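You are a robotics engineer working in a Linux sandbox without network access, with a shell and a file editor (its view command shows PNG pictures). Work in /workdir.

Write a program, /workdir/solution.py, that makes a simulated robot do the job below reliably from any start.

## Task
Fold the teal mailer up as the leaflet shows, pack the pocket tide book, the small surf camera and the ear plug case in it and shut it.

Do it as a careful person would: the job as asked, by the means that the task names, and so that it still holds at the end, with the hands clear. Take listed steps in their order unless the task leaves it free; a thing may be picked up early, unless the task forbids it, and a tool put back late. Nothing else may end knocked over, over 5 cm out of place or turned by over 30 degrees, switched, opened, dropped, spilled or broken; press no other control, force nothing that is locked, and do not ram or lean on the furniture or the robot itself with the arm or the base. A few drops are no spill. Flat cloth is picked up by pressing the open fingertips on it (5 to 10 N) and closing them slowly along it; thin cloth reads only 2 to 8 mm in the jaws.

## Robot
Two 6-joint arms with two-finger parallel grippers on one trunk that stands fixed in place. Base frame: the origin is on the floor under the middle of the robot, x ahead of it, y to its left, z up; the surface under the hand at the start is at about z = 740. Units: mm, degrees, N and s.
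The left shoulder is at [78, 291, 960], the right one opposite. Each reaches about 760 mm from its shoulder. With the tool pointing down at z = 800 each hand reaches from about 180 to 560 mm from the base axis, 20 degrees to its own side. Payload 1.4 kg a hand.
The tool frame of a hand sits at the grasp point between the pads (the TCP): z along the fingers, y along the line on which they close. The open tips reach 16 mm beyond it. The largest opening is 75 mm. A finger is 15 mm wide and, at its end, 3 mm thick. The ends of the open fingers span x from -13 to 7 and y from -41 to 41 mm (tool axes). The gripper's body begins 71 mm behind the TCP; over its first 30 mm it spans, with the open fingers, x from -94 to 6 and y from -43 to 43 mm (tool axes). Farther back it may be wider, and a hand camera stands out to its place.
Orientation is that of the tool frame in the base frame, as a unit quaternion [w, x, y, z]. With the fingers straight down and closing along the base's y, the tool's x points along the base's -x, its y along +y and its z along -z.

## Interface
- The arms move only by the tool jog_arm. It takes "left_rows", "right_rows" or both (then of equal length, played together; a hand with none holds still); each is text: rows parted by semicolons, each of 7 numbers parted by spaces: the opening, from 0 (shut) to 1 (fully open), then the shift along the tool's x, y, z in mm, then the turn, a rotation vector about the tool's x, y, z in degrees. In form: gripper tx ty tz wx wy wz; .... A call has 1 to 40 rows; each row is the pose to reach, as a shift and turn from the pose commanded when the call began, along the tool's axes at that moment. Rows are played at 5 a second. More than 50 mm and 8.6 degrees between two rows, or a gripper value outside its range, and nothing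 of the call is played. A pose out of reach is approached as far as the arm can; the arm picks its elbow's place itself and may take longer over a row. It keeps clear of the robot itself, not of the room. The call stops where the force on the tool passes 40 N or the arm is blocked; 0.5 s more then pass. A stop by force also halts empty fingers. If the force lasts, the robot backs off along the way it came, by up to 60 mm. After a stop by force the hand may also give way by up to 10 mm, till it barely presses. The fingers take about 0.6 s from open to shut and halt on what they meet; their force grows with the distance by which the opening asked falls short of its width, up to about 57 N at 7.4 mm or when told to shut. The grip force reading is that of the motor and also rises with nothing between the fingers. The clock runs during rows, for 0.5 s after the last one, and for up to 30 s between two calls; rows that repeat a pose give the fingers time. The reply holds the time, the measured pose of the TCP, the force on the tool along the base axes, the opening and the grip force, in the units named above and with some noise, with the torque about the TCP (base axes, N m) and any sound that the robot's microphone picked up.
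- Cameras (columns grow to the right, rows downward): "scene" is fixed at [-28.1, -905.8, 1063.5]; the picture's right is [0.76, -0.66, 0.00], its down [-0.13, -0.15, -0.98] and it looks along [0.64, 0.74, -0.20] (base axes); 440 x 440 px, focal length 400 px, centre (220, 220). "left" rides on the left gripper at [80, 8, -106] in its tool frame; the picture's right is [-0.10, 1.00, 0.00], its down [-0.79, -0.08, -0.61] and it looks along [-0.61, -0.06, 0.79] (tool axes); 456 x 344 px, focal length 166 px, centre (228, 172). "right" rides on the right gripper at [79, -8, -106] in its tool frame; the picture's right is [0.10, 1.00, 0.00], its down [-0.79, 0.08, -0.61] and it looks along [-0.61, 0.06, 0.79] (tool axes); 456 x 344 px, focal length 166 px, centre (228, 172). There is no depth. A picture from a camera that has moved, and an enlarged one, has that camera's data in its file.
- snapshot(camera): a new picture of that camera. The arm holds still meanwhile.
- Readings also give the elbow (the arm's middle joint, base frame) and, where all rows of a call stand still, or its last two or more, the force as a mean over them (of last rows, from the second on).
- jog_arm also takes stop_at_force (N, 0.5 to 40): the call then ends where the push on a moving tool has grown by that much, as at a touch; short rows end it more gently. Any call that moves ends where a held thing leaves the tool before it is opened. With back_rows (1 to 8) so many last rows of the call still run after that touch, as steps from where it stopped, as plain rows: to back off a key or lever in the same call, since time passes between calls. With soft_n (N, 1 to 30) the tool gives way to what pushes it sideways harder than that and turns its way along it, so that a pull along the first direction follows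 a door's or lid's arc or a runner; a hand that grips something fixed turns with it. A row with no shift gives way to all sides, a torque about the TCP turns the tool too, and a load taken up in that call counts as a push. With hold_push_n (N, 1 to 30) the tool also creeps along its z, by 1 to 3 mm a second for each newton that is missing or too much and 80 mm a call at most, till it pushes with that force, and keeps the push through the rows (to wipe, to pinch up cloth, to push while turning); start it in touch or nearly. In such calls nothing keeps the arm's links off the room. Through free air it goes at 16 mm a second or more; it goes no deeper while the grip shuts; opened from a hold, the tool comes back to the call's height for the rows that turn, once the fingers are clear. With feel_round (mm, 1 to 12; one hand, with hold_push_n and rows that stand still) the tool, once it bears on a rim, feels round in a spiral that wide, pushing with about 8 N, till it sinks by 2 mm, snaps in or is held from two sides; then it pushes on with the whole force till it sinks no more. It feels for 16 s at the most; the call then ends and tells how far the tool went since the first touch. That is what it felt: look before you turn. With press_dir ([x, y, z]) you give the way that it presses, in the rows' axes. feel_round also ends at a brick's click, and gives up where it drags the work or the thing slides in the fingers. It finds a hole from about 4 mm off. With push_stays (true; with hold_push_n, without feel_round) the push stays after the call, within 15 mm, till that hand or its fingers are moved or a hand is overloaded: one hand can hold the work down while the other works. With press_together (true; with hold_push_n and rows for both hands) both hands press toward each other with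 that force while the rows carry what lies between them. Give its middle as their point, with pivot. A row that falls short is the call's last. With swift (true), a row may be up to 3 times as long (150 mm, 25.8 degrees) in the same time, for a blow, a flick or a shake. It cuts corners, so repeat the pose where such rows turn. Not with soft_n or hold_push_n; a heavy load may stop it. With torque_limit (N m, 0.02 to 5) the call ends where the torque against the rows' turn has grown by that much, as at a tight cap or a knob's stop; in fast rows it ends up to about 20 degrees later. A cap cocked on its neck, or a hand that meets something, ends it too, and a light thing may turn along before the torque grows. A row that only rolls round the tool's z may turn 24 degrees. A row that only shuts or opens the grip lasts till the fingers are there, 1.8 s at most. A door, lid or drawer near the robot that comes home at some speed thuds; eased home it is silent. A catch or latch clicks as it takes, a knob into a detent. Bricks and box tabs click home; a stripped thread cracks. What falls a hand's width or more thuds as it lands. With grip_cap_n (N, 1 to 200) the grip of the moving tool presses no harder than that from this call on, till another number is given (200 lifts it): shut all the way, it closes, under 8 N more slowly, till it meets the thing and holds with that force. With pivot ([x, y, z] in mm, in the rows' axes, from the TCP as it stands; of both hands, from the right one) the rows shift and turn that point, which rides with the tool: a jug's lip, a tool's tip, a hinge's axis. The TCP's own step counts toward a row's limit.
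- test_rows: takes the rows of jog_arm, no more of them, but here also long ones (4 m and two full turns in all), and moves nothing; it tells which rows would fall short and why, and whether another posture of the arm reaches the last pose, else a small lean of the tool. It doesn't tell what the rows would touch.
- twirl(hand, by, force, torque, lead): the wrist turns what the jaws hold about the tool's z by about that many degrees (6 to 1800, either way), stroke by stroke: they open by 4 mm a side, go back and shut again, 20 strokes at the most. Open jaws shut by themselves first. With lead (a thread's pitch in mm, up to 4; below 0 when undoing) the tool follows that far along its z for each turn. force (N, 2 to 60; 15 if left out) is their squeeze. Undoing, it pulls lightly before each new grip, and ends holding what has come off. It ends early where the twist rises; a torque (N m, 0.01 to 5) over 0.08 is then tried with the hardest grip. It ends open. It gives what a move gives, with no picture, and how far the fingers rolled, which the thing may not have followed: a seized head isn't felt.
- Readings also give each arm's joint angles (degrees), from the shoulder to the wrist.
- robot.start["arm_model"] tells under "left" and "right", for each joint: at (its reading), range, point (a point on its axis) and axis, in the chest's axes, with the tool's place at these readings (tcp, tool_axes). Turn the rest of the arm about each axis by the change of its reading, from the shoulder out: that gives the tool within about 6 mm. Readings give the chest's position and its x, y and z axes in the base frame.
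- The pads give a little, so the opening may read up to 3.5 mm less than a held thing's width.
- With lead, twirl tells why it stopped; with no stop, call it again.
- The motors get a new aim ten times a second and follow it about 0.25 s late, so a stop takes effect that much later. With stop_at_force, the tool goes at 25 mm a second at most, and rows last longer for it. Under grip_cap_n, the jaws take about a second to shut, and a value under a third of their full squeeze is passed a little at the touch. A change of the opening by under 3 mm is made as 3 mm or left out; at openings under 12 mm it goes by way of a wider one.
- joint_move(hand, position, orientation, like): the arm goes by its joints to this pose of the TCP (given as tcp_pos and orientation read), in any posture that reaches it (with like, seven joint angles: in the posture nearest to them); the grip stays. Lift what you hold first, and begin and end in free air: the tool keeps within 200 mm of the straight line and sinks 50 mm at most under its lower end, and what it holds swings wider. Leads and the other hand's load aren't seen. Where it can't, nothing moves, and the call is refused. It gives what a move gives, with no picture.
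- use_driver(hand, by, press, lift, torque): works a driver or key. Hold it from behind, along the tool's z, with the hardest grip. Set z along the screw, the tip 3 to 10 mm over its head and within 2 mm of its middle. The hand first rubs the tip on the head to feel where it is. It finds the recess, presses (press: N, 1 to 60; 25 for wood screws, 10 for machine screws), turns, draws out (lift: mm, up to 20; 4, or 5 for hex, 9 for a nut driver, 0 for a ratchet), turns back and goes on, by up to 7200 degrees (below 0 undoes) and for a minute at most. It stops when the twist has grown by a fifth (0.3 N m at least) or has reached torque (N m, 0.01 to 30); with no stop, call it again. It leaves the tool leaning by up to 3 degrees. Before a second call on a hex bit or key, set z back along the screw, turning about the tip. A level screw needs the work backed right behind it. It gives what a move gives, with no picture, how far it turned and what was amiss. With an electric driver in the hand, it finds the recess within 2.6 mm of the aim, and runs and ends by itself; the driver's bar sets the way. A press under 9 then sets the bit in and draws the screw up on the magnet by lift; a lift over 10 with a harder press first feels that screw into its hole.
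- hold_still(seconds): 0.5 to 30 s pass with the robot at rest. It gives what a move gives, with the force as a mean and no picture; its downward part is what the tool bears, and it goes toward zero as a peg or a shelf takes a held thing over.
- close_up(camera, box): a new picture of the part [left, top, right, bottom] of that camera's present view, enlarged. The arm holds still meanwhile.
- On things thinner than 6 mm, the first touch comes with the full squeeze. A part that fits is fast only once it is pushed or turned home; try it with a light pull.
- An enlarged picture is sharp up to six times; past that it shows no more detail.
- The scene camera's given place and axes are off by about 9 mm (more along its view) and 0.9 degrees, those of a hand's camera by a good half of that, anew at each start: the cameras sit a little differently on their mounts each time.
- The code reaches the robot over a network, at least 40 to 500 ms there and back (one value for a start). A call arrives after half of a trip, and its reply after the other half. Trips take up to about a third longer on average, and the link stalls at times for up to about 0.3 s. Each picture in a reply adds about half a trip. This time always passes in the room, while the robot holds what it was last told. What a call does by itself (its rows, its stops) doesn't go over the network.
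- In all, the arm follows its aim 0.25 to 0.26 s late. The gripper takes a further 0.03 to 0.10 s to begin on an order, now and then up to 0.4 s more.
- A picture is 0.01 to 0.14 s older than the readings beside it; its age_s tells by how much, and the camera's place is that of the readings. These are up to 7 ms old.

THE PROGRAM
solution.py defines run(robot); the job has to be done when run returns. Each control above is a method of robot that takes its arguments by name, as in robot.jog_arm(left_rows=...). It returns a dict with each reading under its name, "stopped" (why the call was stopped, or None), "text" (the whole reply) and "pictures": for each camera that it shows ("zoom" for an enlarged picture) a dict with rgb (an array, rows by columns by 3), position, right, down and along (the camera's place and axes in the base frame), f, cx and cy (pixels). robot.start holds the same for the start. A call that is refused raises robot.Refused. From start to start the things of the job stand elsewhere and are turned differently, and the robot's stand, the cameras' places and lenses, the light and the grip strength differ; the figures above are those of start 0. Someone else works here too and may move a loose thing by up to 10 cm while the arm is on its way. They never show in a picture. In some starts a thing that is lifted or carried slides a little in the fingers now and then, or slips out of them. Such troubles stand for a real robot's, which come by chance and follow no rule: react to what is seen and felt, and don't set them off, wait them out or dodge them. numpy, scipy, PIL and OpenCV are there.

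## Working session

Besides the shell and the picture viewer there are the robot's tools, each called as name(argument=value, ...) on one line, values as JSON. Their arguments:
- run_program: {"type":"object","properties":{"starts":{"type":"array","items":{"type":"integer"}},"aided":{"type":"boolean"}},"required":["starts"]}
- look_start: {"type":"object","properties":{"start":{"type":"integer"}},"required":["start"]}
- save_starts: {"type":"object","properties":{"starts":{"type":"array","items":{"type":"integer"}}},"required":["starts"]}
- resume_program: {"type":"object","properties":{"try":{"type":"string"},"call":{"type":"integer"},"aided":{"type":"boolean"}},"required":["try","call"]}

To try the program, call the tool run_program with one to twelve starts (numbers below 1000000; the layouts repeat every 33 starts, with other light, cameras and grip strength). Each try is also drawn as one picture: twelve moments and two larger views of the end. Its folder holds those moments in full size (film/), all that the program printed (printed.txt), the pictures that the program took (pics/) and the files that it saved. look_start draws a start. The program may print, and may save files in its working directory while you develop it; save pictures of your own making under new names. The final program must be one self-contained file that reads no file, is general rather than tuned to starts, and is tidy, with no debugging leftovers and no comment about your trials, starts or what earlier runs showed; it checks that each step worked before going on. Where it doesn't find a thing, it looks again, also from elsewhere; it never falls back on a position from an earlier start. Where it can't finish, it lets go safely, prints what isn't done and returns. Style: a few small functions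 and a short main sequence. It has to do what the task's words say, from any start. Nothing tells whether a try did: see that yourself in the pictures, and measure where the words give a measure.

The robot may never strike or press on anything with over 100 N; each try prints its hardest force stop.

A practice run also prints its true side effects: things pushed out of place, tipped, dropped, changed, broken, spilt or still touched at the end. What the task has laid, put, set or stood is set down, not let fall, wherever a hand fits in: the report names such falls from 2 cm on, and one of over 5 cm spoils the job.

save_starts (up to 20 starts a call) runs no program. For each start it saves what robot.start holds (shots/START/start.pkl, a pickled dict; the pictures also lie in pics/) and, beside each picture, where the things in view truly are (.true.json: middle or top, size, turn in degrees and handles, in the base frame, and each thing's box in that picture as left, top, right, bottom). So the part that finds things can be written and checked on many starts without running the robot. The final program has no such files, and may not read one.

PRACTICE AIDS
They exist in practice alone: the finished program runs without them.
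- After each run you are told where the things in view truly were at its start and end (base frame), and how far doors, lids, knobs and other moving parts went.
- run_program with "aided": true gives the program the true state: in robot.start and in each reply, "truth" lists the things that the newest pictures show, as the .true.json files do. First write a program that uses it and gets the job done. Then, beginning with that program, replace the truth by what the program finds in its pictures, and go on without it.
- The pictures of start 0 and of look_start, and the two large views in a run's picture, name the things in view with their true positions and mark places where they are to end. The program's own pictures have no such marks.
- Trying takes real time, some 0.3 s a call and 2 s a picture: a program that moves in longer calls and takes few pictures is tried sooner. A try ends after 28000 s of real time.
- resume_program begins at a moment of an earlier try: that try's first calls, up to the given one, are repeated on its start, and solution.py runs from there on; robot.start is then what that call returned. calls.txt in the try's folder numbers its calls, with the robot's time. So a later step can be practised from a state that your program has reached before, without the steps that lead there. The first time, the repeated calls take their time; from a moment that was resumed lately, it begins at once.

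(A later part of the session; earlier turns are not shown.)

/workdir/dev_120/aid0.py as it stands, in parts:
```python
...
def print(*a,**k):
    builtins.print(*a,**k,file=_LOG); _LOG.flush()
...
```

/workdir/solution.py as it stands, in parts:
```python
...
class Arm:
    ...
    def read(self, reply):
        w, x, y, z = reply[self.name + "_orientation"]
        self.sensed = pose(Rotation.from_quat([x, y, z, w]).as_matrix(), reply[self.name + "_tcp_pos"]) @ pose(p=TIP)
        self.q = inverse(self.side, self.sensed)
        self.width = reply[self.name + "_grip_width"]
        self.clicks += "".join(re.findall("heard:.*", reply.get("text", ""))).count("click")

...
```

```bash
cd /workdir; cmp solution.py final_136.py && echo same; wc -l solution.py; python3 -c "import ast;ast.parse(open('solution.py').read());print('ok')"; grep -n "truth\|open(\|imwrite\|\.save(" solution.py | head
```

```text
same
1637 solution.py
ok
```

run_program(starts=[329,330,331,332,333,334,335,336,337,338,339,340], aided=false)

```text
start 329: the program ran to its end; ended at 1376 s after 821 calls; force stops 0; side effects: none; picture: runs/137_start329/film.png
truly, at the start (base frame, mm): teal mailer middle [414.0, -1.0, 741.0], turned -32.0 degrees; pocket tide book middle [373.0, 451.0, 748.0], turned 151.0 degrees; teal mailer inside top [416.0, 2.0, 743.0], turned -32.0 degrees; small surf camera middle [406.0, -365.0, 752.0], turned -10.0 degrees; ear plug case middle [350.0, 275.0, 749.0], turned 128.0 degrees; teal mailer left back ear middle [363.0, 129.0, 741.0], turned to 0.0 degrees (shut 90.0, open 0.0); teal mailer left lid wing middle [416.0, 197.0, 741.0], turned to 0.0 degrees (shut 90.0, open 0.0); teal mailer left wall top middle [280.0, 82.0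, 741.0], turned to -0.0 degrees (shut 90.0, open 0.0); teal mailer left inner wall middle [251.0, 100.0, 741.0], turned to 0.0 degrees (shut 90.0, open 0.0); teal mailer left outer wall middle [310.0, 63.0, 741.0], turned to -0.0 degrees (shut 90.0, open 0.0); teal mailer back wall middle [459.0, 72.0, 741.0], turned to -0.0 degrees (shut 90.0, open 0.0); teal mailer lid middle [503.0, 143.0, 741.0], turned to -0.0 degrees (shut 90.0, open 0.0); teal mailer tuck flap middle [545.0, 211.0, 741.0], turned to -0.0 degrees (shut 90.0, open 0.0); teal mailer left front ear middle [275.0, -14.0, 741.0], turned to -0.0 degrees (shut 90.0, open 0.0); teal mailer right lid wing middle [590.0, 89.0, 741.0], turned to 0.0 degrees (shut 90.0, open 0.0); teal mailer front wall middle [369.0, -73.0, 741.0], turned to 0.0 degrees (shut 90.0, open 0.0)
truly, at the end (base frame, mm): teal mailer middle [451.0, 107.0, 741.0], turned -91.0 degrees; teal mailer inside top [455.0, 107.0, 743.0], turned -91.0 degrees; small surf camera middle [424.0, 131.0, 755.0], turned 90.0 degrees; teal mailer left wall top middle [453.0, 195.0, 805.0], turned to 90.0 degrees (shut 90.0, open 0.0); teal mailer left front ear middle [422.0, 196.0, 772.0], turned to 89.5 degrees (shut 90.0, open 0.0); teal mailer left outer wall middle [453.0, 199.0, 773.0], turned to 89.6 degrees (shut 90.0, open 0.0); teal mailer left inner wall middle [453.0, 191.0, 774.0], turned to 89.4 degrees (shut 90.0, open 0.0); teal mailer left lid wing middle [454.0, 186.0, 779.0], turned to 92.1 degrees (shut 90.0, open 0.0); teal mailer left back ear middle [482.0, 195.0, 771.0], turned to 89.5 degrees (shut 90.0, open 0.0); teal mailer front wall middle [397.0, 109.0, 773.0], turned to 89.3 degrees (shut 90.0, open 0.0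); teal mailer tuck flap middle [400.0, 108.0, 772.0], turned to 88.2 degrees (shut 90.0, open 0.0); teal mailer lid middle [451.0, 107.0, 802.0], turned to 91.4 degrees (shut 90.0, open 0.0); teal mailer back wall middle [505.0, 106.0, 773.0], turned to 91.1 degrees (shut 90.0, open 0.0); teal mailer right wall top middle [449.0, 20.0, 805.0], turned to 89.6 degrees (shut 90.0, open 0.0); teal mailer right front ear middle [419.0, 20.0, 772.0], turned to 89.5 degrees (shut 90.0, open 0.0); teal mailer right lid wing middle [451.0, 28.0, 779.0], turned to 89.1 degrees (shut 90.0, open 0.0)
truly, parts that move: teal mailer left back ear turns from 90 (shut) to 0 (open) degrees: 0 at the start, -41.2 to 158.2 on the way, 89.5 at the end; teal mailer left lid wing turns from 90 (shut) to 0 (open) degrees: 0 at the start, -0.3 to 157.1 on the way, 92.1 at the end; teal mailer left wall top turns from 90 (shut) to 0 (open) degrees: -0 at the start, -0 to 98.4 on the way, 90 at the end; teal mailer left inner wall turns from 90 (shut) to 0 (open) degrees: 0 at the start, -0.1 to 110.6 on the way, 89.4 at the end; teal mailer left outer wall turns from 90 (shut) to 0 (open) degrees: -0 at the start, -0 to 90.4 on the way, 89.6 at the end; teal mailer back wall turns from 90 (shut) to 0 (open) degrees: -0 at the start, -0 to 150.2 on the way, 91.1 at the end; teal mailer lid turns from 90 (shut) to 0 (open) degrees: -0 at the start, -7.4 to 91.4 on the way, 91.4 at the end; teal mailer tuck flap turns from 90 (shut) to 0 (open) degrees: -0 at the start, -2.7 to 131.3 on the way, 88.2 at the end
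The mailer is folded, packed and shut.

start 330: the program ran to its end; ended at 1665 s after 922 calls; force stops 0; side effects: none; picture: runs/137_start330/film.png
truly, at the start (base frame, mm): teal mailer middle [510.0, -36.0, 741.0], turned 142.0 degrees; pocket tide book middle [487.0, 432.0, 748.0], turned -22.0 degrees; teal mailer inside top [507.0, -39.0, 743.0], turned 142.0 degrees; small surf camera middle [601.0, -335.0, 752.0], turned -12.0 degrees; ear plug case middle [439.0, 225.0, 749.0], turned 54.0 degrees; teal mailer right inner wall middle [359.0, 82.0, 741.0], turned to 0.0 degrees (shut 90.0, open 0.0); teal mailer right wall top middle [386.0, 61.0, 741.0], turned to -0.0 degrees (shut 90.0, open 0.0); teal mailer right front ear middle [474.0, 99.0, 741.0], turned to -0.0 degrees (shut 90.0, open 0.0); teal mailer right outer wall middle [413.0, 39.0, 741.0], turned to -0.0 degrees (shut 90.0, open 0.0); teal mailer right lid wing middle [324.0, -106.0, 741.0], turned to 0.0 degrees (shut 90.0, open 0.0); teal mailer lid middle [405.0, -170.0, 741.0], turned to -0.0 degrees (shut 90.0, open 0.0); teal mailer tuck flap middle [356.0, -233.0, 741.0], turned to -0.0 degrees (shut 90.0, open 0.0); teal mailer right back ear middle [370.0, -34.0, 741.0], turned to 0.0 degrees (shut 90.0, open 0.0); teal mailer back wall middle [457.0, -104.0, 741.0], turned to -0.0 degrees (shut 90.0, open 0.0); teal mailer left lid wing middle [486.0, -233.0, 741.0], turned to 0.0 degrees (shut 90.0, open 0.0); teal mailer front wall middle [562.0, 31.0, 741.0], turned to 0.0 degrees (shut 90.0, open 0.0)
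truly, at the end (base frame, mm): teal mailer middle [455.0, 102.0, 741.0], turned -95.0 degrees; teal mailer inside top [459.0, 102.0, 743.0], turned -95.0 degrees; small surf camera middle [438.0, 125.0, 755.0], turned 85.0 degrees; teal mailer left wall top middle [462.0, 190.0, 805.0], turned to 89.8 degrees (shut 90.0, open 0.0); teal mailer left front ear middle [432.0, 192.0, 772.0], turned to 89.5 degrees (shut 90.0, open 0.0); teal mailer left outer wall middle [462.0, 193.0, 773.0], turned to 89.6 degrees (shut 90.0, open 0.0); teal mailer left inner wall middle [462.0, 186.0, 774.0], turned to 89.5 degrees (shut 90.0, open 0.0); teal mailer left back ear middle [491.0, 187.0, 771.0], turned to 89.5 degrees (shut 90.0, open 0.0); teal mailer front wall middle [401.0, 107.0, 773.0], turned to 89.2 degrees (shut 90.0, open 0.0); teal mailer lid middle [455.0, 102.0, 802.0], turned to 91.3 degrees (shut 90.0, open 0.0); teal mailer back wall middle [508.0, 98.0, 773.0], turned to 91.2 degrees (shut 90.0, open 0.0); teal mailer right wall top middle [448.0, 15.0, 805.0], turned to 89.7 degrees (shut 90.0, open 0.0); teal mailer right front ear middle [417.0, 18.0, 772.0], turned to 89.5 degrees (shut 90.0, open 0.0); teal mailer right lid wing middle [450.0, 23.0, 779.0], turned to 90.2 degrees (shut 90.0, open 0.0)
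truly, parts that move: teal mailer right inner wall turns from 90 (shut) to 0 (open) degrees: 0 at the start, 0 to 111.3 on the way, 89.7 at the end; teal mailer right wall top turns from 90 (shut) to 0 (open) degrees: -0 at the start, -0 to 99.1 on the way, 89.7 at the end; teal mailer right front ear turns from 90 (shut) to 0 (open) degrees: -0 at the start, -14.3 to 152.3 on the way, 89.5 at the end; teal mailer right outer wall turns from 90 (shut) to 0 (open) degrees: -0 at the start, -0 to 90.4 on the way, 89.6 at the end; teal mailer right lid wing turns from 90 (shut) to 0 (open) degrees: 0 at the start, -0.1 to 152.3 on the way, 90.2 at the end; teal mailer lid turns from 90 (shut) to 0 (open) degrees: -0 at the start, -5.4 to 91.4 on the way, 91.3 at the end; teal mailer tuck flap turns from 90 (shut) to 0 (open) degrees: -0 at the start, -2.7 to 134.8 on the way, 88.2 at the end; teal mailer right back ear turns from 90 (shut) to 0 (open) degrees: 0 at the start, -40.5 to 149.2 on the way, 89.5 at the end
Step not achieved at attempt 1: raising the front wall
Step not achieved at attempt 1: packing the camera
The mailer is folded, packed and shut.

start 331: the program ran to its end; ended at 1540 s after 868 calls; force stops 1, the hardest at 40 N; side effects: none; picture: runs/137_start331/film.png
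truly, at the start (base frame, mm): teal mailer middle [453.0, 200.0, 741.0], turned -178.0 degrees; pocket tide book middle [563.0, 454.0, 748.0], turned 177.0 degrees; teal mailer inside top [453.0, 196.0, 743.0], turned -178.0 degrees; small surf camera middle [338.0, -148.0, 752.0], turned -45.0 degrees; ear plug case middle [305.0, 400.0, 749.0], turned 51.0 degrees; teal mailer right front ear middle [339.0, 280.0, 741.0], turned to -0.0 degrees (shut 90.0, open 0.0); teal mailer right lid wing middle [357.0, 27.0, 741.0], turned to 0.0 degrees (shut 90.0, open 0.0); teal mailer right back ear middle [345.0, 112.0, 741.0], turned to 0.0 degrees (shut 90.0, open 0.0); teal mailer right wall top middle [296.0, 195.0, 741.0], turned to 0.0 degrees (shut 90.0, open 0.0); teal mailer right inner wall middle [262.0, 193.0, 741.0], turned to 0.0 degrees (shut 90.0, open 0.0); teal mailer right outer wall middle [331.0, 196.0, 741.0], turned to -0.0 degrees (shut 90.0, open 0.0); teal mailer front wall middle [450.0, 286.0, 741.0], turned to 0.0 degrees (shut 90.0, open 0.0); teal mailer lid middle [459.0, 31.0, 741.0], turned to -0.0 degrees (shut 90.0, open 0.0); teal mailer back wall middle [456.0, 115.0, 741.0], turned to -0.0 degrees (shut 90.0, open 0.0); teal mailer tuck flap middle [462.0, -49.0, 741.0], turned to -0.0 degrees (shut 90.0, open 0.0); teal mailer left front ear middle [561.0, 289.0, 741.0], turned to -0.0 degrees (shut 90.0, open 0.0)
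truly, at the end (base frame, mm): teal mailer middle [458.0, 88.0, 741.0], turned -96.0 degrees; teal mailer inside top [462.0, 87.0, 743.0], turned -96.0 degrees; small surf camera middle [443.0, 115.0, 755.0], turned -95.0 degrees; teal mailer left wall top middle [467.0, 175.0, 805.0], turned to 89.4 degrees (shut 90.0, open 0.0); teal mailer left front ear middle [437.0, 178.0, 772.0], turned to 89.5 degrees (shut 90.0, open 0.0); teal mailer left outer wall middle [468.0, 178.0, 773.0], turned to 89.6 degrees (shut 90.0, open 0.0); teal mailer left inner wall middle [467.0, 171.0, 774.0], turned to 89.9 degrees (shut 90.0, open 0.0); teal mailer left back ear middle [497.0, 172.0, 771.0], turned to 89.5 degrees (shut 90.0, open 0.0); teal mailer front wall middle [404.0, 93.0, 773.0], turned to 89.3 degrees (shut 90.0, open 0.0); teal mailer tuck flap middle [407.0, 93.0, 772.0], turned to 88.2 degrees (shut 90.0, open 0.0); teal mailer lid middle [459.0, 88.0, 802.0], turned to 91.4 degrees (shut 90.0, open 0.0); teal mailer back wall middle [511.0, 82.0, 773.0], turned to 91.1 degrees (shut 90.0, open 0.0); teal mailer right wall top middle [449.0, 0.0, 805.0], turned to 87.2 degrees (shut 90.0, open 0.0); teal mailer right front ear middle [419.0, 4.0, 772.0], turned to 89.5 degrees (shut 90.0, open 0.0); teal mailer right lid wing middle [452.0, 10.0, 779.0], turned to 95.0 degrees (shut 90.0, open 0.0)
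truly, parts that move: teal mailer right front ear turns from 90 (shut) to 0 (open) degrees: -0 at the start, -10.4 to 153.1 on the way, 89.5 at the end; teal mailer right lid wing turns from 90 (shut) to 0 (open) degrees: 0 at the start, 0 to 160.1 on the way, 95 at the end; teal mailer right back ear turns from 90 (shut) to 0 (open) degrees: 0 at the start, -45.6 to 157.4 on the way, 89.5 at the end; teal mailer right wall top turns from 90 (shut) to 0 (open) degrees: 0 at the start, 0 to 97.4 on the way, 87.2 at the end; teal mailer right inner wall turns from 90 (shut) to 0 (open) degrees: 0 at the start, 0 to 113.9 on the way, 92.1 at the end; teal mailer right outer wall turns from 90 (shut) to 0 (open) degrees: -0 at the start, -0 to 90.5 on the way, 89.6 at the end; teal mailer front wall turns from 90 (shut) to 0 (open) degrees: 0 at the start, 0 to 141.4 on the way, 89.3 at the end; teal mailer lid turns from 90 (shut) to 0 (open) degrees: -0 at the start, -6.3 to 91.4 on the way, 91.4 at the end
The mailer is folded, packed and shut.

start 332: the program ran to its end; ended at 1560 s after 902 calls; force stops 0; side effects: none; picture: runs/137_start332/film.png
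truly, at the start (base frame, mm): teal mailer middle [398.0, -26.0, 741.0], turned -48.0 degrees; pocket tide book middle [521.0, 270.0, 748.0], turned -7.0 degrees; teal mailer inside top [401.0, -23.0, 743.0], turned -48.0 degrees; small surf camera middle [307.0, -185.0, 752.0], turned -11.0 degrees; ear plug case middle [380.0, 239.0, 749.0], turned -33.0 degrees; teal mailer front wall middle [334.0, -83.0, 741.0], turned to 0.0 degrees (shut 90.0, open 0.0); teal mailer right front ear middle [409.0, -165.0, 741.0], turned to -0.0 degrees (shut 90.0, open 0.0); teal mailer left front ear middle [261.0, 1.0, 741.0], turned to -0.0 degrees (shut 90.0, open 0.0); teal mailer left inner wall middle [270.0, 117.0, 741.0], turned to 0.0 degrees (shut 90.0, open 0.0); teal mailer left wall top middle [293.0, 92.0, 741.0], turned to 0.0 degrees (shut 90.0, open 0.0); teal mailer right outer wall middle [479.0, -118.0, 741.0], turned to -0.0 degrees (shut 90.0, open 0.0); teal mailer left outer wall middle [316.0, 66.0, 741.0], turned to -0.0 degrees (shut 90.0, open 0.0); teal mailer left back ear middle [387.0, 113.0, 741.0], turned to 0.0 degrees (shut 90.0, open 0.0); teal mailer right wall top middle [502.0, -144.0, 741.0], turned to 0.0 degrees (shut 90.0, open 0.0); teal mailer back wall middle [462.0, 31.0, 741.0], turned to -0.0 degrees (shut 90.0, open 0.0); teal mailer right inner wall middle [525.0, -169.0, 741.0], turned to 0.0 degrees (shut 90.0, open 0.0)
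truly, at the end (base frame, mm): teal mailer middle [440.0, 105.0, 741.0], turned -92.0 degrees; teal mailer inside top [444.0, 105.0, 743.0], turned -92.0 degrees; small surf camera middle [420.0, 132.0, 755.0], turned 88.0 degrees; teal mailer left wall top middle [444.0, 193.0, 805.0], turned to 89.8 degrees (shut 90.0, open 0.0); teal mailer left front ear middle [413.0, 194.0, 772.0], turned to 89.5 degrees (shut 90.0, open 0.0); teal mailer left outer wall middle [444.0, 196.0, 773.0], turned to 89.6 degrees (shut 90.0, open 0.0); teal mailer left inner wall middle [443.0, 189.0, 774.0], turned to 89.6 degrees (shut 90.0, open 0.0); teal mailer left lid wing middle [444.0, 183.0, 779.0], turned to 93.7 degrees (shut 90.0, open 0.0); teal mailer left back ear middle [473.0, 191.0, 771.0], turned to 89.5 degrees (shut 90.0, open 0.0); teal mailer front wall middle [386.0, 107.0, 773.0], turned to 89.3 degrees (shut 90.0, open 0.0); teal mailer tuck flap middle [389.0, 107.0, 772.0], turned to 88.2 degrees (shut 90.0, open 0.0); teal mailer lid middle [440.0, 105.0, 802.0], turned to 91.4 degrees (shut 90.0, open 0.0); teal mailer back wall middle [493.0, 103.0, 773.0], turned to 91.1 degrees (shut 90.0, open 0.0); teal mailer right wall top middle [436.0, 18.0, 805.0], turned to 89.3 degrees (shut 90.0, open 0.0); teal mailer right front ear middle [406.0, 19.0, 772.0], turned to 89.5 degrees (shut 90.0, open 0.0); teal mailer right lid wing middle [438.0, 26.0, 779.0], turned to 89.9 degrees (shut 90.0, open 0.0)
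truly, parts that move: teal mailer front wall turns from 90 (shut) to 0 (open) degrees: 0 at the start, 0 to 142.5 on the way, 89.3 at the end; teal mailer right front ear turns from 90 (shut) to 0 (open) degrees: -0 at the start, -12.5 to 153.2 on the way, 89.5 at the end; teal mailer left front ear turns from 90 (shut) to 0 (open) degrees: -0 at the start, -12.5 to 157 on the way, 89.5 at the end; teal mailer left inner wall turns from 90 (shut) to 0 (open) degrees: 0 at the start, -0.1 to 108.5 on the way, 89.6 at the end; teal mailer left wall top turns from 90 (shut) to 0 (open) degrees: 0 at the start, -0.1 to 98.3 on the way, 89.8 at the end; teal mailer right outer wall turns from 90 (shut) to 0 (open) degrees: -0 at the start, -0 to 90.5 on the way, 89.6 at the end; teal mailer left outer wall turns from 90 (shut) to 0 (open) degrees: -0 at the start, -0 to 90.5 on the way, 89.6 at the end; teal mailer left back ear turns from 90 (shut) to 0 (open) degrees: 0 at the start, -46 to 163.6 on the way, 89.5 at the end
Trouble: the book was not between the jaws
Step not achieved at attempt 1: setting the book aside
The mailer is folded, packed and shut.

start 333: the program ran to its end; ended at 1489 s after 841 calls; force stops 0; side effects: none; picture: runs/137_start333/film.png
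truly, at the start (base frame, mm): teal mailer middle [395.0, 125.0, 741.0], turned -108.0 degrees; pocket tide book middle [588.0, 416.0, 748.0], turned 66.0 degrees; teal mailer inside top [399.0, 124.0, 743.0], turned -108.0 degrees; small surf camera middle [556.0, -96.0, 752.0], turned 126.0 degrees; ear plug case middle [589.0, 275.0, 749.0], turned -17.0 degrees; teal mailer left front ear middle [348.0, 257.0, 741.0], turned to -0.0 degrees (shut 90.0, open 0.0); teal mailer right inner wall middle [337.0, -57.0, 741.0], turned to 0.0 degrees (shut 90.0, open 0.0); teal mailer right wall top middle [347.0, -25.0, 741.0], turned to 0.0 degrees (shut 90.0, open 0.0); teal mailer right front ear middle [281.0, 45.0, 741.0], turned to -0.0 degrees (shut 90.0, open 0.0); teal mailer left outer wall middle [432.0, 242.0, 741.0], turned to -0.0 degrees (shut 90.0, open 0.0); teal mailer front wall middle [314.0, 151.0, 741.0], turned to 0.0 degrees (shut 90.0, open 0.0); teal mailer left wall top middle [442.0, 275.0, 741.0], turned to 0.0 degrees (shut 90.0, open 0.0); teal mailer right outer wall middle [358.0, 9.0, 741.0], turned to -0.0 degrees (shut 90.0, open 0.0); teal mailer left inner wall middle [453.0, 308.0, 741.0], turned to 0.0 degrees (shut 90.0, open 0.0); teal mailer right back ear middle [441.0, -6.0, 741.0], turned to 0.0 degrees (shut 90.0, open 0.0); teal mailer left back ear middle [509.0, 206.0, 741.0], turned to 0.0 degrees (shut 90.0, open 0.0)
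truly, at the end (base frame, mm): teal mailer middle [446.0, 106.0, 741.0], turned -90.0 degrees; teal mailer inside top [450.0, 106.0, 743.0], turned -90.0 degrees; small surf camera middle [424.0, 134.0, 755.0], turned 90.0 degrees; teal mailer left wall top middle [447.0, 194.0, 805.0], turned to 89.6 degrees (shut 90.0, open 0.0); teal mailer left front ear middle [416.0, 194.0, 772.0], turned to 89.5 degrees (shut 90.0, open 0.0); teal mailer left outer wall middle [447.0, 197.0, 773.0], turned to 89.6 degrees (shut 90.0, open 0.0); teal mailer left inner wall middle [447.0, 190.0, 774.0], turned to 89.7 degrees (shut 90.0, open 0.0); teal mailer left lid wing middle [448.0, 184.0, 779.0], turned to 95.5 degrees (shut 90.0, open 0.0); teal mailer left back ear middle [476.0, 194.0, 771.0], turned to 89.5 degrees (shut 90.0, open 0.0); teal mailer front wall middle [392.0, 107.0, 773.0], turned to 89.3 degrees (shut 90.0, open 0.0); teal mailer tuck flap middle [395.0, 107.0, 772.0], turned to 88.2 degrees (shut 90.0, open 0.0); teal mailer lid middle [446.0, 106.0, 802.0], turned to 91.4 degrees (shut 90.0, open 0.0); teal mailer back wall middle [499.0, 106.0, 773.0], turned to 91.1 degrees (shut 90.0, open 0.0); teal mailer right wall top middle [445.0, 19.0, 805.0], turned to 88.4 degrees (shut 90.0, open 0.0)
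truly, parts that move: teal mailer left front ear turns from 90 (shut) to 0 (open) degrees: -0 at the start, -12.1 to 154.3 on the way, 89.5 at the end; teal mailer right inner wall turns from 90 (shut) to 0 (open) degrees: 0 at the start, 0 to 108.6 on the way, 91 at the end; teal mailer right wall top turns from 90 (shut) to 0 (open) degrees: 0 at the start, 0 to 98.6 on the way, 88.4 at the end; teal mailer right front ear turns from 90 (shut) to 0 (open) degrees: -0 at the start, -12.1 to 153.5 on the way, 89.5 at the end; teal mailer left outer wall turns from 90 (shut) to 0 (open) degrees: -0 at the start, -0 to 90.4 on the way, 89.6 at the end; teal mailer front wall turns from 90 (shut) to 0 (open) degrees: 0 at the start, 0 to 142.3 on the way, 89.3 at the end; teal mailer left wall top turns from 90 (shut) to 0 (open) degrees: 0 at the start, 0 to 99.1 on the way, 89.6 at the end; teal mailer right outer wall turns from 90 (shut) to 0 (open) degrees: -0 at the start, -0 to 90.4 on the way, 89.6 at the end
The mailer is folded, packed and shut.

start 334: the program ran to its end; ended at 1716 s after 863 calls; force stops 0; side effects: none; picture: runs/137_start334/film.png
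truly, at the start (base frame, mm): teal mailer middle [522.0, -15.0, 741.0], turned 123.0 degrees; pocket tide book middle [661.0, 318.0, 748.0], turned -180.0 degrees; teal mailer inside top [519.0, -18.0, 743.0], turned 123.0 degrees; small surf camera middle [537.0, -226.0, 752.0], turned -72.0 degrees; ear plug case middle [397.0, 285.0, 749.0], turned -96.0 degrees; teal mailer tuck flap middle [314.0, -152.0, 741.0], turned to -0.0 degrees (shut 90.0, open 0.0); teal mailer lid middle [381.0, -108.0, 741.0], turned to -0.0 degrees (shut 90.0, open 0.0); teal mailer right lid wing middle [324.0, -23.0, 741.0], turned to 0.0 degrees (shut 90.0, open 0.0); teal mailer right inner wall middle [417.0, 145.0, 741.0], turned to 0.0 degrees (shut 90.0, open 0.0); teal mailer back wall middle [451.0, -62.0, 741.0], turned to -0.0 degrees (shut 90.0, open 0.0); teal mailer left lid wing middle [437.0, -194.0, 741.0], turned to 0.0 degrees (shut 90.0, open 0.0); teal mailer right wall top middle [436.0, 116.0, 741.0], turned to 0.0 degrees (shut 90.0, open 0.0); teal mailer right back ear middle [391.0, 31.0, 741.0], turned to 0.0 degrees (shut 90.0, open 0.0); teal mailer right outer wall middle [455.0, 87.0, 741.0], turned to -0.0 degrees (shut 90.0, open 0.0); teal mailer left back ear middle [513.0, -154.0, 741.0], turned to 0.0 degrees (shut 90.0, open 0.0); teal mailer right front ear middle [531.0, 124.0, 741.0], turned to -0.0 degrees (shut 90.0, open 0.0)
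truly, at the end (base frame, mm): teal mailer middle [456.0, 100.0, 741.0], turned -94.0 degrees; teal mailer inside top [460.0, 99.0, 743.0], turned -94.0 degrees; small surf camera middle [438.0, 125.0, 755.0], turned 86.0 degrees; teal mailer left wall top middle [461.0, 187.0, 805.0], turned to 90.3 degrees (shut 90.0, open 0.0); teal mailer left front ear middle [431.0, 189.0, 772.0], turned to 89.5 degrees (shut 90.0, open 0.0); teal mailer left outer wall middle [461.0, 190.0, 773.0], turned to 89.6 degrees (shut 90.0, open 0.0); teal mailer left inner wall middle [461.0, 183.0, 774.0], turned to 89.0 degrees (shut 90.0, open 0.0); teal mailer left back ear middle [491.0, 185.0, 771.0], turned to 89.5 degrees (shut 90.0, open 0.0); teal mailer front wall middle [401.0, 103.0, 773.0], turned to 89.2 degrees (shut 90.0, open 0.0); teal mailer lid middle [456.0, 100.0, 802.0], turned to 91.3 degrees (shut 90.0, open 0.0); teal mailer back wall middle [509.0, 96.0, 773.0], turned to 91.2 degrees (shut 90.0, open 0.0); teal mailer right wall top middle [450.0, 12.0, 805.0], turned to 85.2 degrees (shut 90.0, open 0.0); teal mailer right front ear middle [420.0, 14.0, 772.0], turned to 89.5 degrees (shut 90.0, open 0.0); teal mailer right lid wing middle [452.0, 22.0, 779.0], turned to 95.7 degrees (shut 90.0, open 0.0)
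truly, parts that move: teal mailer tuck flap turns from 90 (shut) to 0 (open) degrees: -0 at the start, -1.1 to 137.4 on the way, 88.3 at the end; teal mailer lid turns from 90 (shut) to 0 (open) degrees: -0 at the start, -5.4 to 91.4 on the way, 91.3 at the end; teal mailer right lid wing turns from 90 (shut) to 0 (open) degrees: 0 at the start, 0 to 161 on the way, 95.7 at the end; teal mailer right inner wall turns from 90 (shut) to 0 (open) degrees: 0 at the start, 0 to 108.5 on the way, 94.1 at the end; teal mailer back wall turns from 90 (shut) to 0 (open) degrees: -0 at the start, -0 to 147.5 on the way, 91.2 at the end; teal mailer left lid wing turns from 90 (shut) to 0 (open) degrees: 0 at the start, 0 to 166.1 on the way, 97.6 at the end; teal mailer right wall top turns from 90 (shut) to 0 (open) degrees: 0 at the start, -0.1 to 94.7 on the way, 85.2 at the end; teal mailer right back ear turns from 90 (shut) to 0 (open) degrees: 0 at the start, -29.9 to 155.2 on the way, 89.5 at the end
The mailer is folded, packed and shut.

start 335: the program ran to its end; ended at 1464 s after 875 calls; force stops 0; side effects: none; picture: runs/137_start335/film.png
truly, at the start (base frame, mm): teal mailer middle [333.0, 43.0, 741.0], turned 44.0 degrees; pocket tide book middle [524.0, 318.0, 748.0], turned -80.0 degrees; teal mailer inside top [330.0, 46.0, 743.0], turned 44.0 degrees; small surf camera middle [343.0, -202.0, 752.0], turned -120.0 degrees; ear plug case middle [499.0, 466.0, 749.0], turned -45.0 degrees; teal mailer left outer wall middle [245.0, -42.0, 741.0], turned to -0.0 degrees (shut 90.0, open 0.0); teal mailer left wall top middle [220.0, -66.0, 741.0], turned to 0.0 degrees (shut 90.0, open 0.0); teal mailer left front ear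 middle [312.0, -95.0, 741.0], turned to -0.0 degrees (shut 90.0, open 0.0); teal mailer left inner wall middle [196.0, -90.0, 741.0], turned to 0.0 degrees (shut 90.0, open 0.0); teal mailer left back ear middle [195.0, 26.0, 741.0], turned to 0.0 degrees (shut 90.0, open 0.0); teal mailer front wall middle [393.0, -18.0, 741.0], turned to 0.0 degrees (shut 90.0, open 0.0); teal mailer back wall middle [274.0, 105.0, 741.0], turned to -0.0 degrees (shut 90.0, open 0.0); teal mailer left lid wing middle [141.0, 94.0, 741.0], turned to 0.0 degrees (shut 90.0, open 0.0); teal mailer lid middle [215.0, 165.0, 741.0], turned to -0.0 degrees (shut 90.0, open 0.0); teal mailer right front ear middle [472.0, 60.0, 741.0], turned to -0.0 degrees (shut 90.0, open 0.0); teal mailer right outer wall middle [421.0, 129.0, 741.0], turned to -0.0 degrees (shut 90.0, open 0.0)
truly, at the end (base frame, mm): teal mailer middle [445.0, 103.0, 741.0], turned -88.0 degrees; teal mailer inside top [449.0, 103.0, 743.0], turned -88.0 degrees; small surf camera middle [421.0, 130.0, 755.0], turned -87.0 degrees; teal mailer left wall top middle [442.0, 191.0, 805.0], turned to 89.4 degrees (shut 90.0, open 0.0); teal mailer left front ear middle [412.0, 190.0, 772.0], turned to 89.5 degrees (shut 90.0, open 0.0); teal mailer left outer wall middle [442.0, 194.0, 773.0], turned to 89.6 degrees (shut 90.0, open 0.0); teal mailer left inner wall middle [442.0, 187.0, 774.0], turned to 90.0 degrees (shut 90.0, open 0.0); teal mailer left back ear middle [472.0, 192.0, 771.0], turned to 89.5 degrees (shut 90.0, open 0.0); teal mailer front wall middle [391.0, 101.0, 773.0], turned to 89.3 degrees (shut 90.0, open 0.0); teal mailer tuck flap middle [394.0, 101.0, 772.0], turned to 88.2 degrees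 (shut 90.0, open 0.0); teal mailer lid middle [445.0, 103.0, 802.0], turned to 91.4 degrees (shut 90.0, open 0.0); leaflet middle [636.0, -290.0, 873.0], turned -106.0 degrees; teal mailer back wall middle [498.0, 105.0, 773.0], turned to 91.1 degrees (shut 90.0, open 0.0); teal mailer right wall top middle [448.0, 15.0, 805.0], turned to 88.8 degrees (shut 90.0, open 0.0); teal mailer right lid wing middle [449.0, 24.0, 779.0], turned to 90.3 degrees (shut 90.0, open 0.0); teal mailer right front ear middle [417.0, 15.0, 772.0], turned to 89.5 degrees (shut 90.0, open 0.0)
truly, parts that move: teal mailer left outer wall turns from 90 (shut) to 0 (open) degrees: -0 at the start, -0 to 90.4 on the way, 89.6 at the end; teal mailer left wall top turns from 90 (shut) to 0 (open) degrees: 0 at the start, -0.1 to 99.1 on the way, 89.4 at the end; teal mailer left front ear turns from 90 (shut) to 0 (open) degrees: -0 at the start, -12 to 157.3 on the way, 89.5 at the end; teal mailer left inner wall turns from 90 (shut) to 0 (open) degrees: 0 at the start, -0.1 to 109.1 on the way, 90 at the end; teal mailer left back ear turns from 90 (shut) to 0 (open) degrees: 0 at the start, -51.1 to 159.3 on the way, 89.5 at the end; teal mailer front wall turns from 90 (shut) to 0 (open) degrees: 0 at the start, 0 to 142.2 on the way, 89.3 at the end; teal mailer back wall turns from 90 (shut) to 0 (open) degrees: -0 at the start, -0.1 to 152.8 on the way, 91.1 at the end; teal mailer left lid wing turns from 90 (shut) to 0 (open) degrees: 0 at the start, 0 to 163.6 on the way, 95.5 at the end
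Trouble: the case was not between the jaws
Step not achieved at attempt 1: setting the case aside
The mailer is folded, packed and shut.

start 336: the program ran to its end; ended at 1455 s after 820 calls; force stops 0; side effects: none; picture: runs/137_start336/film.png
truly, at the start (base frame, mm): teal mailer middle [321.0, 35.0, 741.0], turned -76.0 degrees; pocket tide book middle [402.0, 311.0, 748.0], turned -6.0 degrees; teal mailer inside top [325.0, 36.0, 743.0], turned -76.0 degrees; small surf camera middle [285.0, -328.0, 752.0], turned -20.0 degrees; ear plug case middle [293.0, 347.0, 749.0], turned 110.0 degrees; teal mailer right front ear middle [265.0, -93.0, 741.0], turned to -0.0 degrees (shut 90.0, open 0.0); teal mailer front wall middle [238.0, 15.0, 741.0], turned to 0.0 degrees (shut 90.0, open 0.0); teal mailer left inner wall middle [276.0, 221.0, 741.0], turned to 0.0 degrees (shut 90.0, open 0.0); teal mailer right outer wall middle [350.0, -84.0, 741.0], turned to -0.0 degrees (shut 90.0, open 0.0); teal mailer left wall top middle [284.0, 188.0, 741.0], turned to 0.0 degrees (shut 90.0, open 0.0); teal mailer right wall top middle [358.0, -118.0, 741.0], turned to 0.0 degrees (shut 90.0, open 0.0); teal mailer left back ear middle [377.0, 163.0, 741.0], turned to 0.0 degrees (shut 90.0, open 0.0); teal mailer left outer wall middle [292.0, 154.0, 741.0], turned to -0.0 degrees (shut 90.0, open 0.0); teal mailer right inner wall middle [366.0, -152.0, 741.0], turned to 0.0 degrees (shut 90.0, open 0.0); teal mailer left lid wing middle [462.0, 174.0, 741.0], turned to 0.0 degrees (shut 90.0, open 0.0); teal mailer right back ear middle [429.0, -54.0, 741.0], turned to 0.0 degrees (shut 90.0, open 0.0)
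truly, at the end (base frame, mm): teal mailer middle [466.0, 102.0, 741.0], turned -93.0 degrees; teal mailer inside top [470.0, 101.0, 743.0], turned -93.0 degrees; small surf camera middle [445.0, 128.0, 755.0], turned -92.0 degrees; teal mailer left wall top middle [470.0, 189.0, 805.0], turned to 90.3 degrees (shut 90.0, open 0.0); teal mailer left front ear middle [440.0, 191.0, 772.0], turned to 89.5 degrees (shut 90.0, open 0.0); teal mailer left outer wall middle [470.0, 193.0, 773.0], turned to 89.6 degrees (shut 90.0, open 0.0); teal mailer left inner wall middle [470.0, 185.0, 774.0], turned to 89.1 degrees (shut 90.0, open 0.0); teal mailer left lid wing middle [471.0, 178.0, 779.0], turned to 97.9 degrees (shut 90.0, open 0.0); teal mailer left back ear middle [500.0, 188.0, 771.0], turned to 89.5 degrees (shut 90.0, open 0.0); teal mailer front wall middle [412.0, 104.0, 773.0], turned to 89.2 degrees (shut 90.0, open 0.0); teal mailer tuck flap middle [415.0, 104.0, 772.0], turned to 88.3 degrees (shut 90.0, open 0.0); teal mailer lid middle [467.0, 102.0, 802.0], turned to 91.3 degrees (shut 90.0, open 0.0); teal mailer back wall middle [520.0, 99.0, 773.0], turned to 91.2 degrees (shut 90.0, open 0.0); leaflet middle [674.0, -303.0, 873.0], turned -92.0 degrees; teal mailer right wall top middle [462.0, 14.0, 805.0], turned to 86.4 degrees (shut 90.0, open 0.0); teal mailer right front ear middle [432.0, 15.0, 772.0], turned to 89.5 degrees (shut 90.0, open 0.0)
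truly, parts that move: teal mailer right front ear turns from 90 (shut) to 0 (open) degrees: -0 at the start, -11.1 to 152.7 on the way, 89.5 at the end; teal mailer front wall turns from 90 (shut) to 0 (open) degrees: 0 at the start, 0 to 141.8 on the way, 89.2 at the end; teal mailer left inner wall turns from 90 (shut) to 0 (open) degrees: 0 at the start, -0.2 to 108.7 on the way, 89.1 at the end; teal mailer right outer wall turns from 90 (shut) to 0 (open) degrees: -0 at the start, -0 to 90.5 on the way, 89.6 at the end; teal mailer left wall top turns from 90 (shut) to 0 (open) degrees: 0 at the start, -0.3 to 98.7 on the way, 90.3 at the end; teal mailer right wall top turns from 90 (shut) to 0 (open) degrees: 0 at the start, 0 to 98.3 on the way, 86.4 at the end; teal mailer left back ear turns from 90 (shut) to 0 (open) degrees: 0 at the start, -44.3 to 166 on the way, 89.5 at the end; teal mailer left outer wall turns from 90 (shut) to 0 (open) degrees: -0 at the start, -0 to 90.5 on the way, 89.6 at the end
The mailer is folded, packed and shut.

start 337: the program ran to its end; ended at 1490 s after 847 calls; force stops 0; side effects: none; picture: runs/137_start337/film.png
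truly, at the start (base frame, mm): teal mailer middle [384.0, -16.0, 741.0], turned -21.0 degrees; pocket tide book middle [490.0, 318.0, 748.0], turned -153.0 degrees; teal mailer inside top [386.0, -12.0, 743.0], turned -21.0 degrees; small surf camera middle [338.0, -390.0, 752.0], turned -108.0 degrees; ear plug case middle [346.0, 307.0, 749.0], turned -91.0 degrees; teal mailer left lid wing middle [348.0, 179.0, 741.0], turned to 0.0 degrees (shut 90.0, open 0.0); teal mailer front wall middle [354.0, -96.0, 741.0], turned to 0.0 degrees (shut 90.0, open 0.0); teal mailer left back ear middle [310.0, 102.0, 741.0], turned to 0.0 degrees (shut 90.0, open 0.0); teal mailer left front ear middle [251.0, -55.0, 741.0], turned to -0.0 degrees (shut 90.0, open 0.0); teal mailer lid middle [444.0, 143.0, 741.0], turned to -0.0 degrees (shut 90.0, open 0.0); teal mailer tuck flap middle [473.0, 217.0, 741.0], turned to -0.0 degrees (shut 90.0, open 0.0); teal mailer back wall middle [415.0, 64.0, 741.0], turned to -0.0 degrees (shut 90.0, open 0.0); teal mailer right front ear middle [459.0, -134.0, 741.0], turned to -0.0 degrees (shut 90.0, open 0.0); teal mailer left outer wall middle [270.0, 27.0, 741.0], turned to -0.0 degrees (shut 90.0, open 0.0); teal mailer left wall top middle [237.0, 40.0, 741.0], turned to -0.0 degrees (shut 90.0, open 0.0); teal mailer right outer wall middle [499.0, -59.0, 741.0], turned to -0.0 degrees (shut 90.0, open 0.0)
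truly, at the end (base frame, mm): teal mailer middle [452.0, 118.0, 741.0], turned -89.0 degrees; teal mailer inside top [456.0, 118.0, 743.0], turned -89.0 degrees; small surf camera middle [430.0, 143.0, 755.0], turned -88.0 degrees; teal mailer left wall top middle [451.0, 206.0, 805.0], turned to 86.3 degrees (shut 90.0, open 0.0); teal mailer left front ear middle [420.0, 205.0, 772.0], turned to 89.5 degrees (shut 90.0, open 0.0); teal mailer left outer wall middle [451.0, 209.0, 773.0], turned to 89.6 degrees (shut 90.0, open 0.0); teal mailer left inner wall middle [451.0, 202.0, 774.0], turned to 93.1 degrees (shut 90.0, open 0.0); teal mailer left lid wing middle [452.0, 195.0, 779.0], turned to 96.2 degrees (shut 90.0, open 0.0); teal mailer left back ear middle [480.0, 206.0, 771.0], turned to 89.5 degrees (shut 90.0, open 0.0); teal mailer front wall middle [398.0, 117.0, 773.0], turned to 89.3 degrees (shut 90.0, open 0.0); teal mailer tuck flap middle [401.0, 117.0, 772.0], turned to 88.2 degrees (shut 90.0, open 0.0); teal mailer lid middle [453.0, 118.0, 802.0], turned to 91.4 degrees (shut 90.0, open 0.0); teal mailer back wall middle [506.0, 119.0, 773.0], turned to 91.1 degrees (shut 90.0, open 0.0); teal mailer right wall top middle [454.0, 30.0, 805.0], turned to 83.6 degrees (shut 90.0, open 0.0); teal mailer right lid wing middle [455.0, 42.0, 779.0], turned to 97.3 degrees (shut 90.0, open 0.0); teal mailer right front ear middle [423.0, 30.0, 772.0], turned to 89.5 degrees (shut 90.0, open 0.0)
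truly, parts that move: teal mailer left lid wing turns from 90 (shut) to 0 (open) degrees: 0 at the start, 0 to 162.7 on the way, 96.2 at the end; teal mailer front wall turns from 90 (shut) to 0 (open) degrees: 0 at the start, 0 to 141.1 on the way, 89.3 at the end; teal mailer left back ear turns from 90 (shut) to 0 (open) degrees: 0 at the start, -34.1 to 154.1 on the way, 89.5 at the end; teal mailer left front ear turns from 90 (shut) to 0 (open) degrees: -0 at the start, -10.8 to 154.1 on the way, 89.5 at the end; teal mailer lid turns from 90 (shut) to 0 (open) degrees: -0 at the start, -5.7 to 91.4 on the way, 91.4 at the end; teal mailer tuck flap turns from 90 (shut) to 0 (open) degrees: -0 at the start, -0 to 130.6 on the way, 88.2 at the end; teal mailer back wall turns from 90 (shut) to 0 (open) degrees: -0 at the start, -0 to 148.5 on the way, 91.1 at the end; teal mailer right front ear turns from 90 (shut) to 0 (open) degrees: -0 at the start, -10.8 to 154.9 on the way, 89.5 at the end
Step not achieved at attempt 1: packing the camera
The mailer is folded, packed and shut.

start 338: the program ran to its end; ended at 1811 s after 940 calls; force stops 0; side effects: none; picture: runs/137_start338/film.png
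truly, at the start (base frame, mm): teal mailer middle [474.0, 177.0, 741.0], turned -142.0 degrees; pocket tide book middle [391.0, 387.0, 748.0], turned 94.0 degrees; teal mailer inside top [476.0, 174.0, 743.0], turned -142.0 degrees; small surf camera middle [417.0, -70.0, 752.0], turned 123.0 degrees; ear plug case middle [591.0, 426.0, 749.0], turned -5.0 degrees; teal mailer right inner wall middle [323.0, 59.0, 741.0], turned to -0.0 degrees (shut 90.0, open 0.0); teal mailer right wall top middle [350.0, 80.0, 741.0], turned to -0.0 degrees (shut 90.0, open 0.0); teal mailer right front ear middle [334.0, 174.0, 741.0], turned to -0.0 degrees (shut 90.0, open 0.0); teal mailer front wall middle [421.0, 244.0, 741.0], turned to 0.0 degrees (shut 90.0, open 0.0); teal mailer right outer wall middle [377.0, 101.0, 741.0], turned to -0.0 degrees (shut 90.0, open 0.0); teal mailer right back ear middle [438.0, 42.0, 741.0], turned to 0.0 degrees (shut 90.0, open 0.0); teal mailer left front ear middle [509.0, 312.0, 741.0], turned to -0.0 degrees (shut 90.0, open 0.0); teal mailer right lid wing middle [498.0, -20.0, 741.0], turned to 0.0 degrees (shut 90.0, open 0.0); teal mailer back wall middle [527.0, 110.0, 741.0], turned to -0.0 degrees (shut 90.0, open 0.0); teal mailer left outer wall middle [570.0, 253.0, 741.0], turned to -0.0 degrees (shut 90.0, open 0.0); teal mailer lid middle [579.0, 44.0, 741.0], turned to -0.0 degrees (shut 90.0, open 0.0)
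truly, at the end (base frame, mm): teal mailer middle [451.0, 86.0, 741.0], turned -96.0 degrees; teal mailer inside top [455.0, 86.0, 743.0], turned -96.0 degrees; small surf camera middle [429.0, 114.0, 755.0], turned 84.0 degrees; teal mailer left wall top middle [460.0, 173.0, 805.0], turned to 87.0 degrees (shut 90.0, open 0.0); teal mailer left front ear middle [429.0, 176.0, 772.0], turned to 89.5 degrees (shut 90.0, open 0.0); teal mailer left outer wall middle [460.0, 177.0, 773.0], turned to 89.6 degrees (shut 90.0, open 0.0); teal mailer left inner wall middle [459.0, 169.0, 774.0], turned to 92.4 degrees (shut 90.0, open 0.0); teal mailer left lid wing middle [460.0, 164.0, 779.0], turned to 91.6 degrees (shut 90.0, open 0.0); teal mailer left back ear middle [489.0, 170.0, 771.0], turned to 89.5 degrees (shut 90.0, open 0.0); teal mailer front wall middle [397.0, 91.0, 773.0], turned to 89.3 degrees (shut 90.0, open 0.0); teal mailer tuck flap middle [400.0, 91.0, 772.0], turned to 88.1 degrees (shut 90.0, open 0.0); teal mailer lid middle [451.0, 86.0, 802.0], turned to 91.5 degrees (shut 90.0, open 0.0); teal mailer back wall middle [504.0, 81.0, 773.0], turned to 91.1 degrees (shut 90.0, open 0.0); teal mailer right wall top middle [442.0, -1.0, 805.0], turned to 89.0 degrees (shut 90.0, open 0.0); teal mailer right front ear middle [412.0, 2.0, 772.0], turned to 89.5 degrees (shut 90.0, open 0.0); teal mailer right lid wing middle [444.0, 8.0, 779.0], turned to 92.9 degrees (shut 90.0, open 0.0)
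truly, parts that move: teal mailer right inner wall turns from 90 (shut) to 0 (open) degrees: -0 at the start, -0.1 to 109.8 on the way, 90.4 at the end; teal mailer right wall top turns from 90 (shut) to 0 (open) degrees: -0 at the start, -0.1 to 96.7 on the way, 89 at the end; teal mailer right front ear turns from 90 (shut) to 0 (open) degrees: -0 at the start, -8.5 to 158.4 on the way, 89.5 at the end; teal mailer front wall turns from 90 (shut) to 0 (open) degrees: 0 at the start, 0 to 140.6 on the way, 89.3 at the end; teal mailer right outer wall turns from 90 (shut) to 0 (open) degrees: -0 at the start, -0 to 90.4 on the way, 89.6 at the end; teal mailer right back ear turns from 90 (shut) to 0 (open) degrees: 0 at the start, -29.5 to 153 on the way, 89.5 at the end; teal mailer left front ear turns from 90 (shut) to 0 (open) degrees: -0 at the start, -8.5 to 160.8 on the way, 89.5 at the end; teal mailer right lid wing turns from 90 (shut) to 0 (open) degrees: 0 at the start, 0 to 158 on the way, 92.9 at the end
Step not achieved at attempt 1: loosening the front wall
Step not achieved at attempt 1: folding the left ears
The mailer is folded, packed and shut.

start 339: the program ran to its end; ended at 1644 s after 893 calls; force stops 0; side effects: none; picture: runs/137_start339/film.png
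truly, at the start (base frame, mm): teal mailer middle [394.0, -67.0, 741.0], turned -76.0 degrees; pocket tide book middle [475.0, 265.0, 748.0], turned 149.0 degrees; teal mailer inside top [398.0, -66.0, 743.0], turned -76.0 degrees; small surf camera middle [335.0, -362.0, 752.0], turned -117.0 degrees; ear plug case middle [301.0, 332.0, 749.0], turned 177.0 degrees; teal mailer front wall middle [312.0, -89.0, 741.0], turned to 0.0 degrees (shut 90.0, open 0.0); teal mailer right front ear middle [341.0, -196.0, 741.0], turned to -0.0 degrees (shut 90.0, open 0.0); teal mailer left front ear middle [285.0, 19.0, 741.0], turned to -0.0 degrees (shut 90.0, open 0.0); teal mailer right outer wall middle [425.0, -186.0, 741.0], turned to -0.0 degrees (shut 90.0, open 0.0); teal mailer left outer wall middle [364.0, 51.0, 741.0], turned to -0.0 degrees (shut 90.0, open 0.0); teal mailer back wall middle [477.0, -46.0, 741.0], turned to -0.0 degrees (shut 90.0, open 0.0); teal mailer right wall top middle [434.0, -220.0, 741.0], turned to 0.0 degrees (shut 90.0, open 0.0); teal mailer left inner wall middle [347.0, 118.0, 741.0], turned to 0.0 degrees (shut 90.0, open 0.0); teal mailer left wall top middle [355.0, 85.0, 741.0], turned to 0.0 degrees (shut 90.0, open 0.0); teal mailer right back ear middle [504.0, -154.0, 741.0], turned to 0.0 degrees (shut 90.0, open 0.0); teal mailer right inner wall middle [442.0, -253.0, 741.0], turned to 0.0 degrees (shut 90.0, open 0.0)
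truly, at the end (base frame, mm): teal mailer middle [443.0, 96.0, 741.0], turned -84.0 degrees; teal mailer inside top [447.0, 96.0, 743.0], turned -84.0 degrees; small surf camera middle [416.0, 113.0, 755.0], turned -80.0 degrees; teal mailer left wall top middle [434.0, 183.0, 804.0], turned to 90.9 degrees (shut 90.0, open 0.0); teal mailer left front ear middle [403.0, 180.0, 772.0], turned to 89.5 degrees (shut 90.0, open 0.0); teal mailer left outer wall middle [433.0, 186.0, 773.0], turned to 89.6 degrees (shut 90.0, open 0.0); teal mailer left inner wall middle [434.0, 179.0, 773.0], turned to 88.4 degrees (shut 90.0, open 0.0); teal mailer left back ear middle [463.0, 186.0, 771.0], turned to 89.5 degrees (shut 90.0, open 0.0); teal mailer front wall middle [389.0, 90.0, 773.0], turned to 89.3 degrees (shut 90.0, open 0.0); teal mailer lid middle [444.0, 96.0, 802.0], turned to 91.4 degrees (shut 90.0, open 0.0); teal mailer tuck flap middle [392.0, 90.0, 772.0], turned to 88.2 degrees (shut 90.0, open 0.0); leaflet middle [630.0, -401.0, 873.0], turned -98.0 degrees; teal mailer back wall middle [496.0, 102.0, 773.0], turned to 91.1 degrees (shut 90.0, open 0.0)
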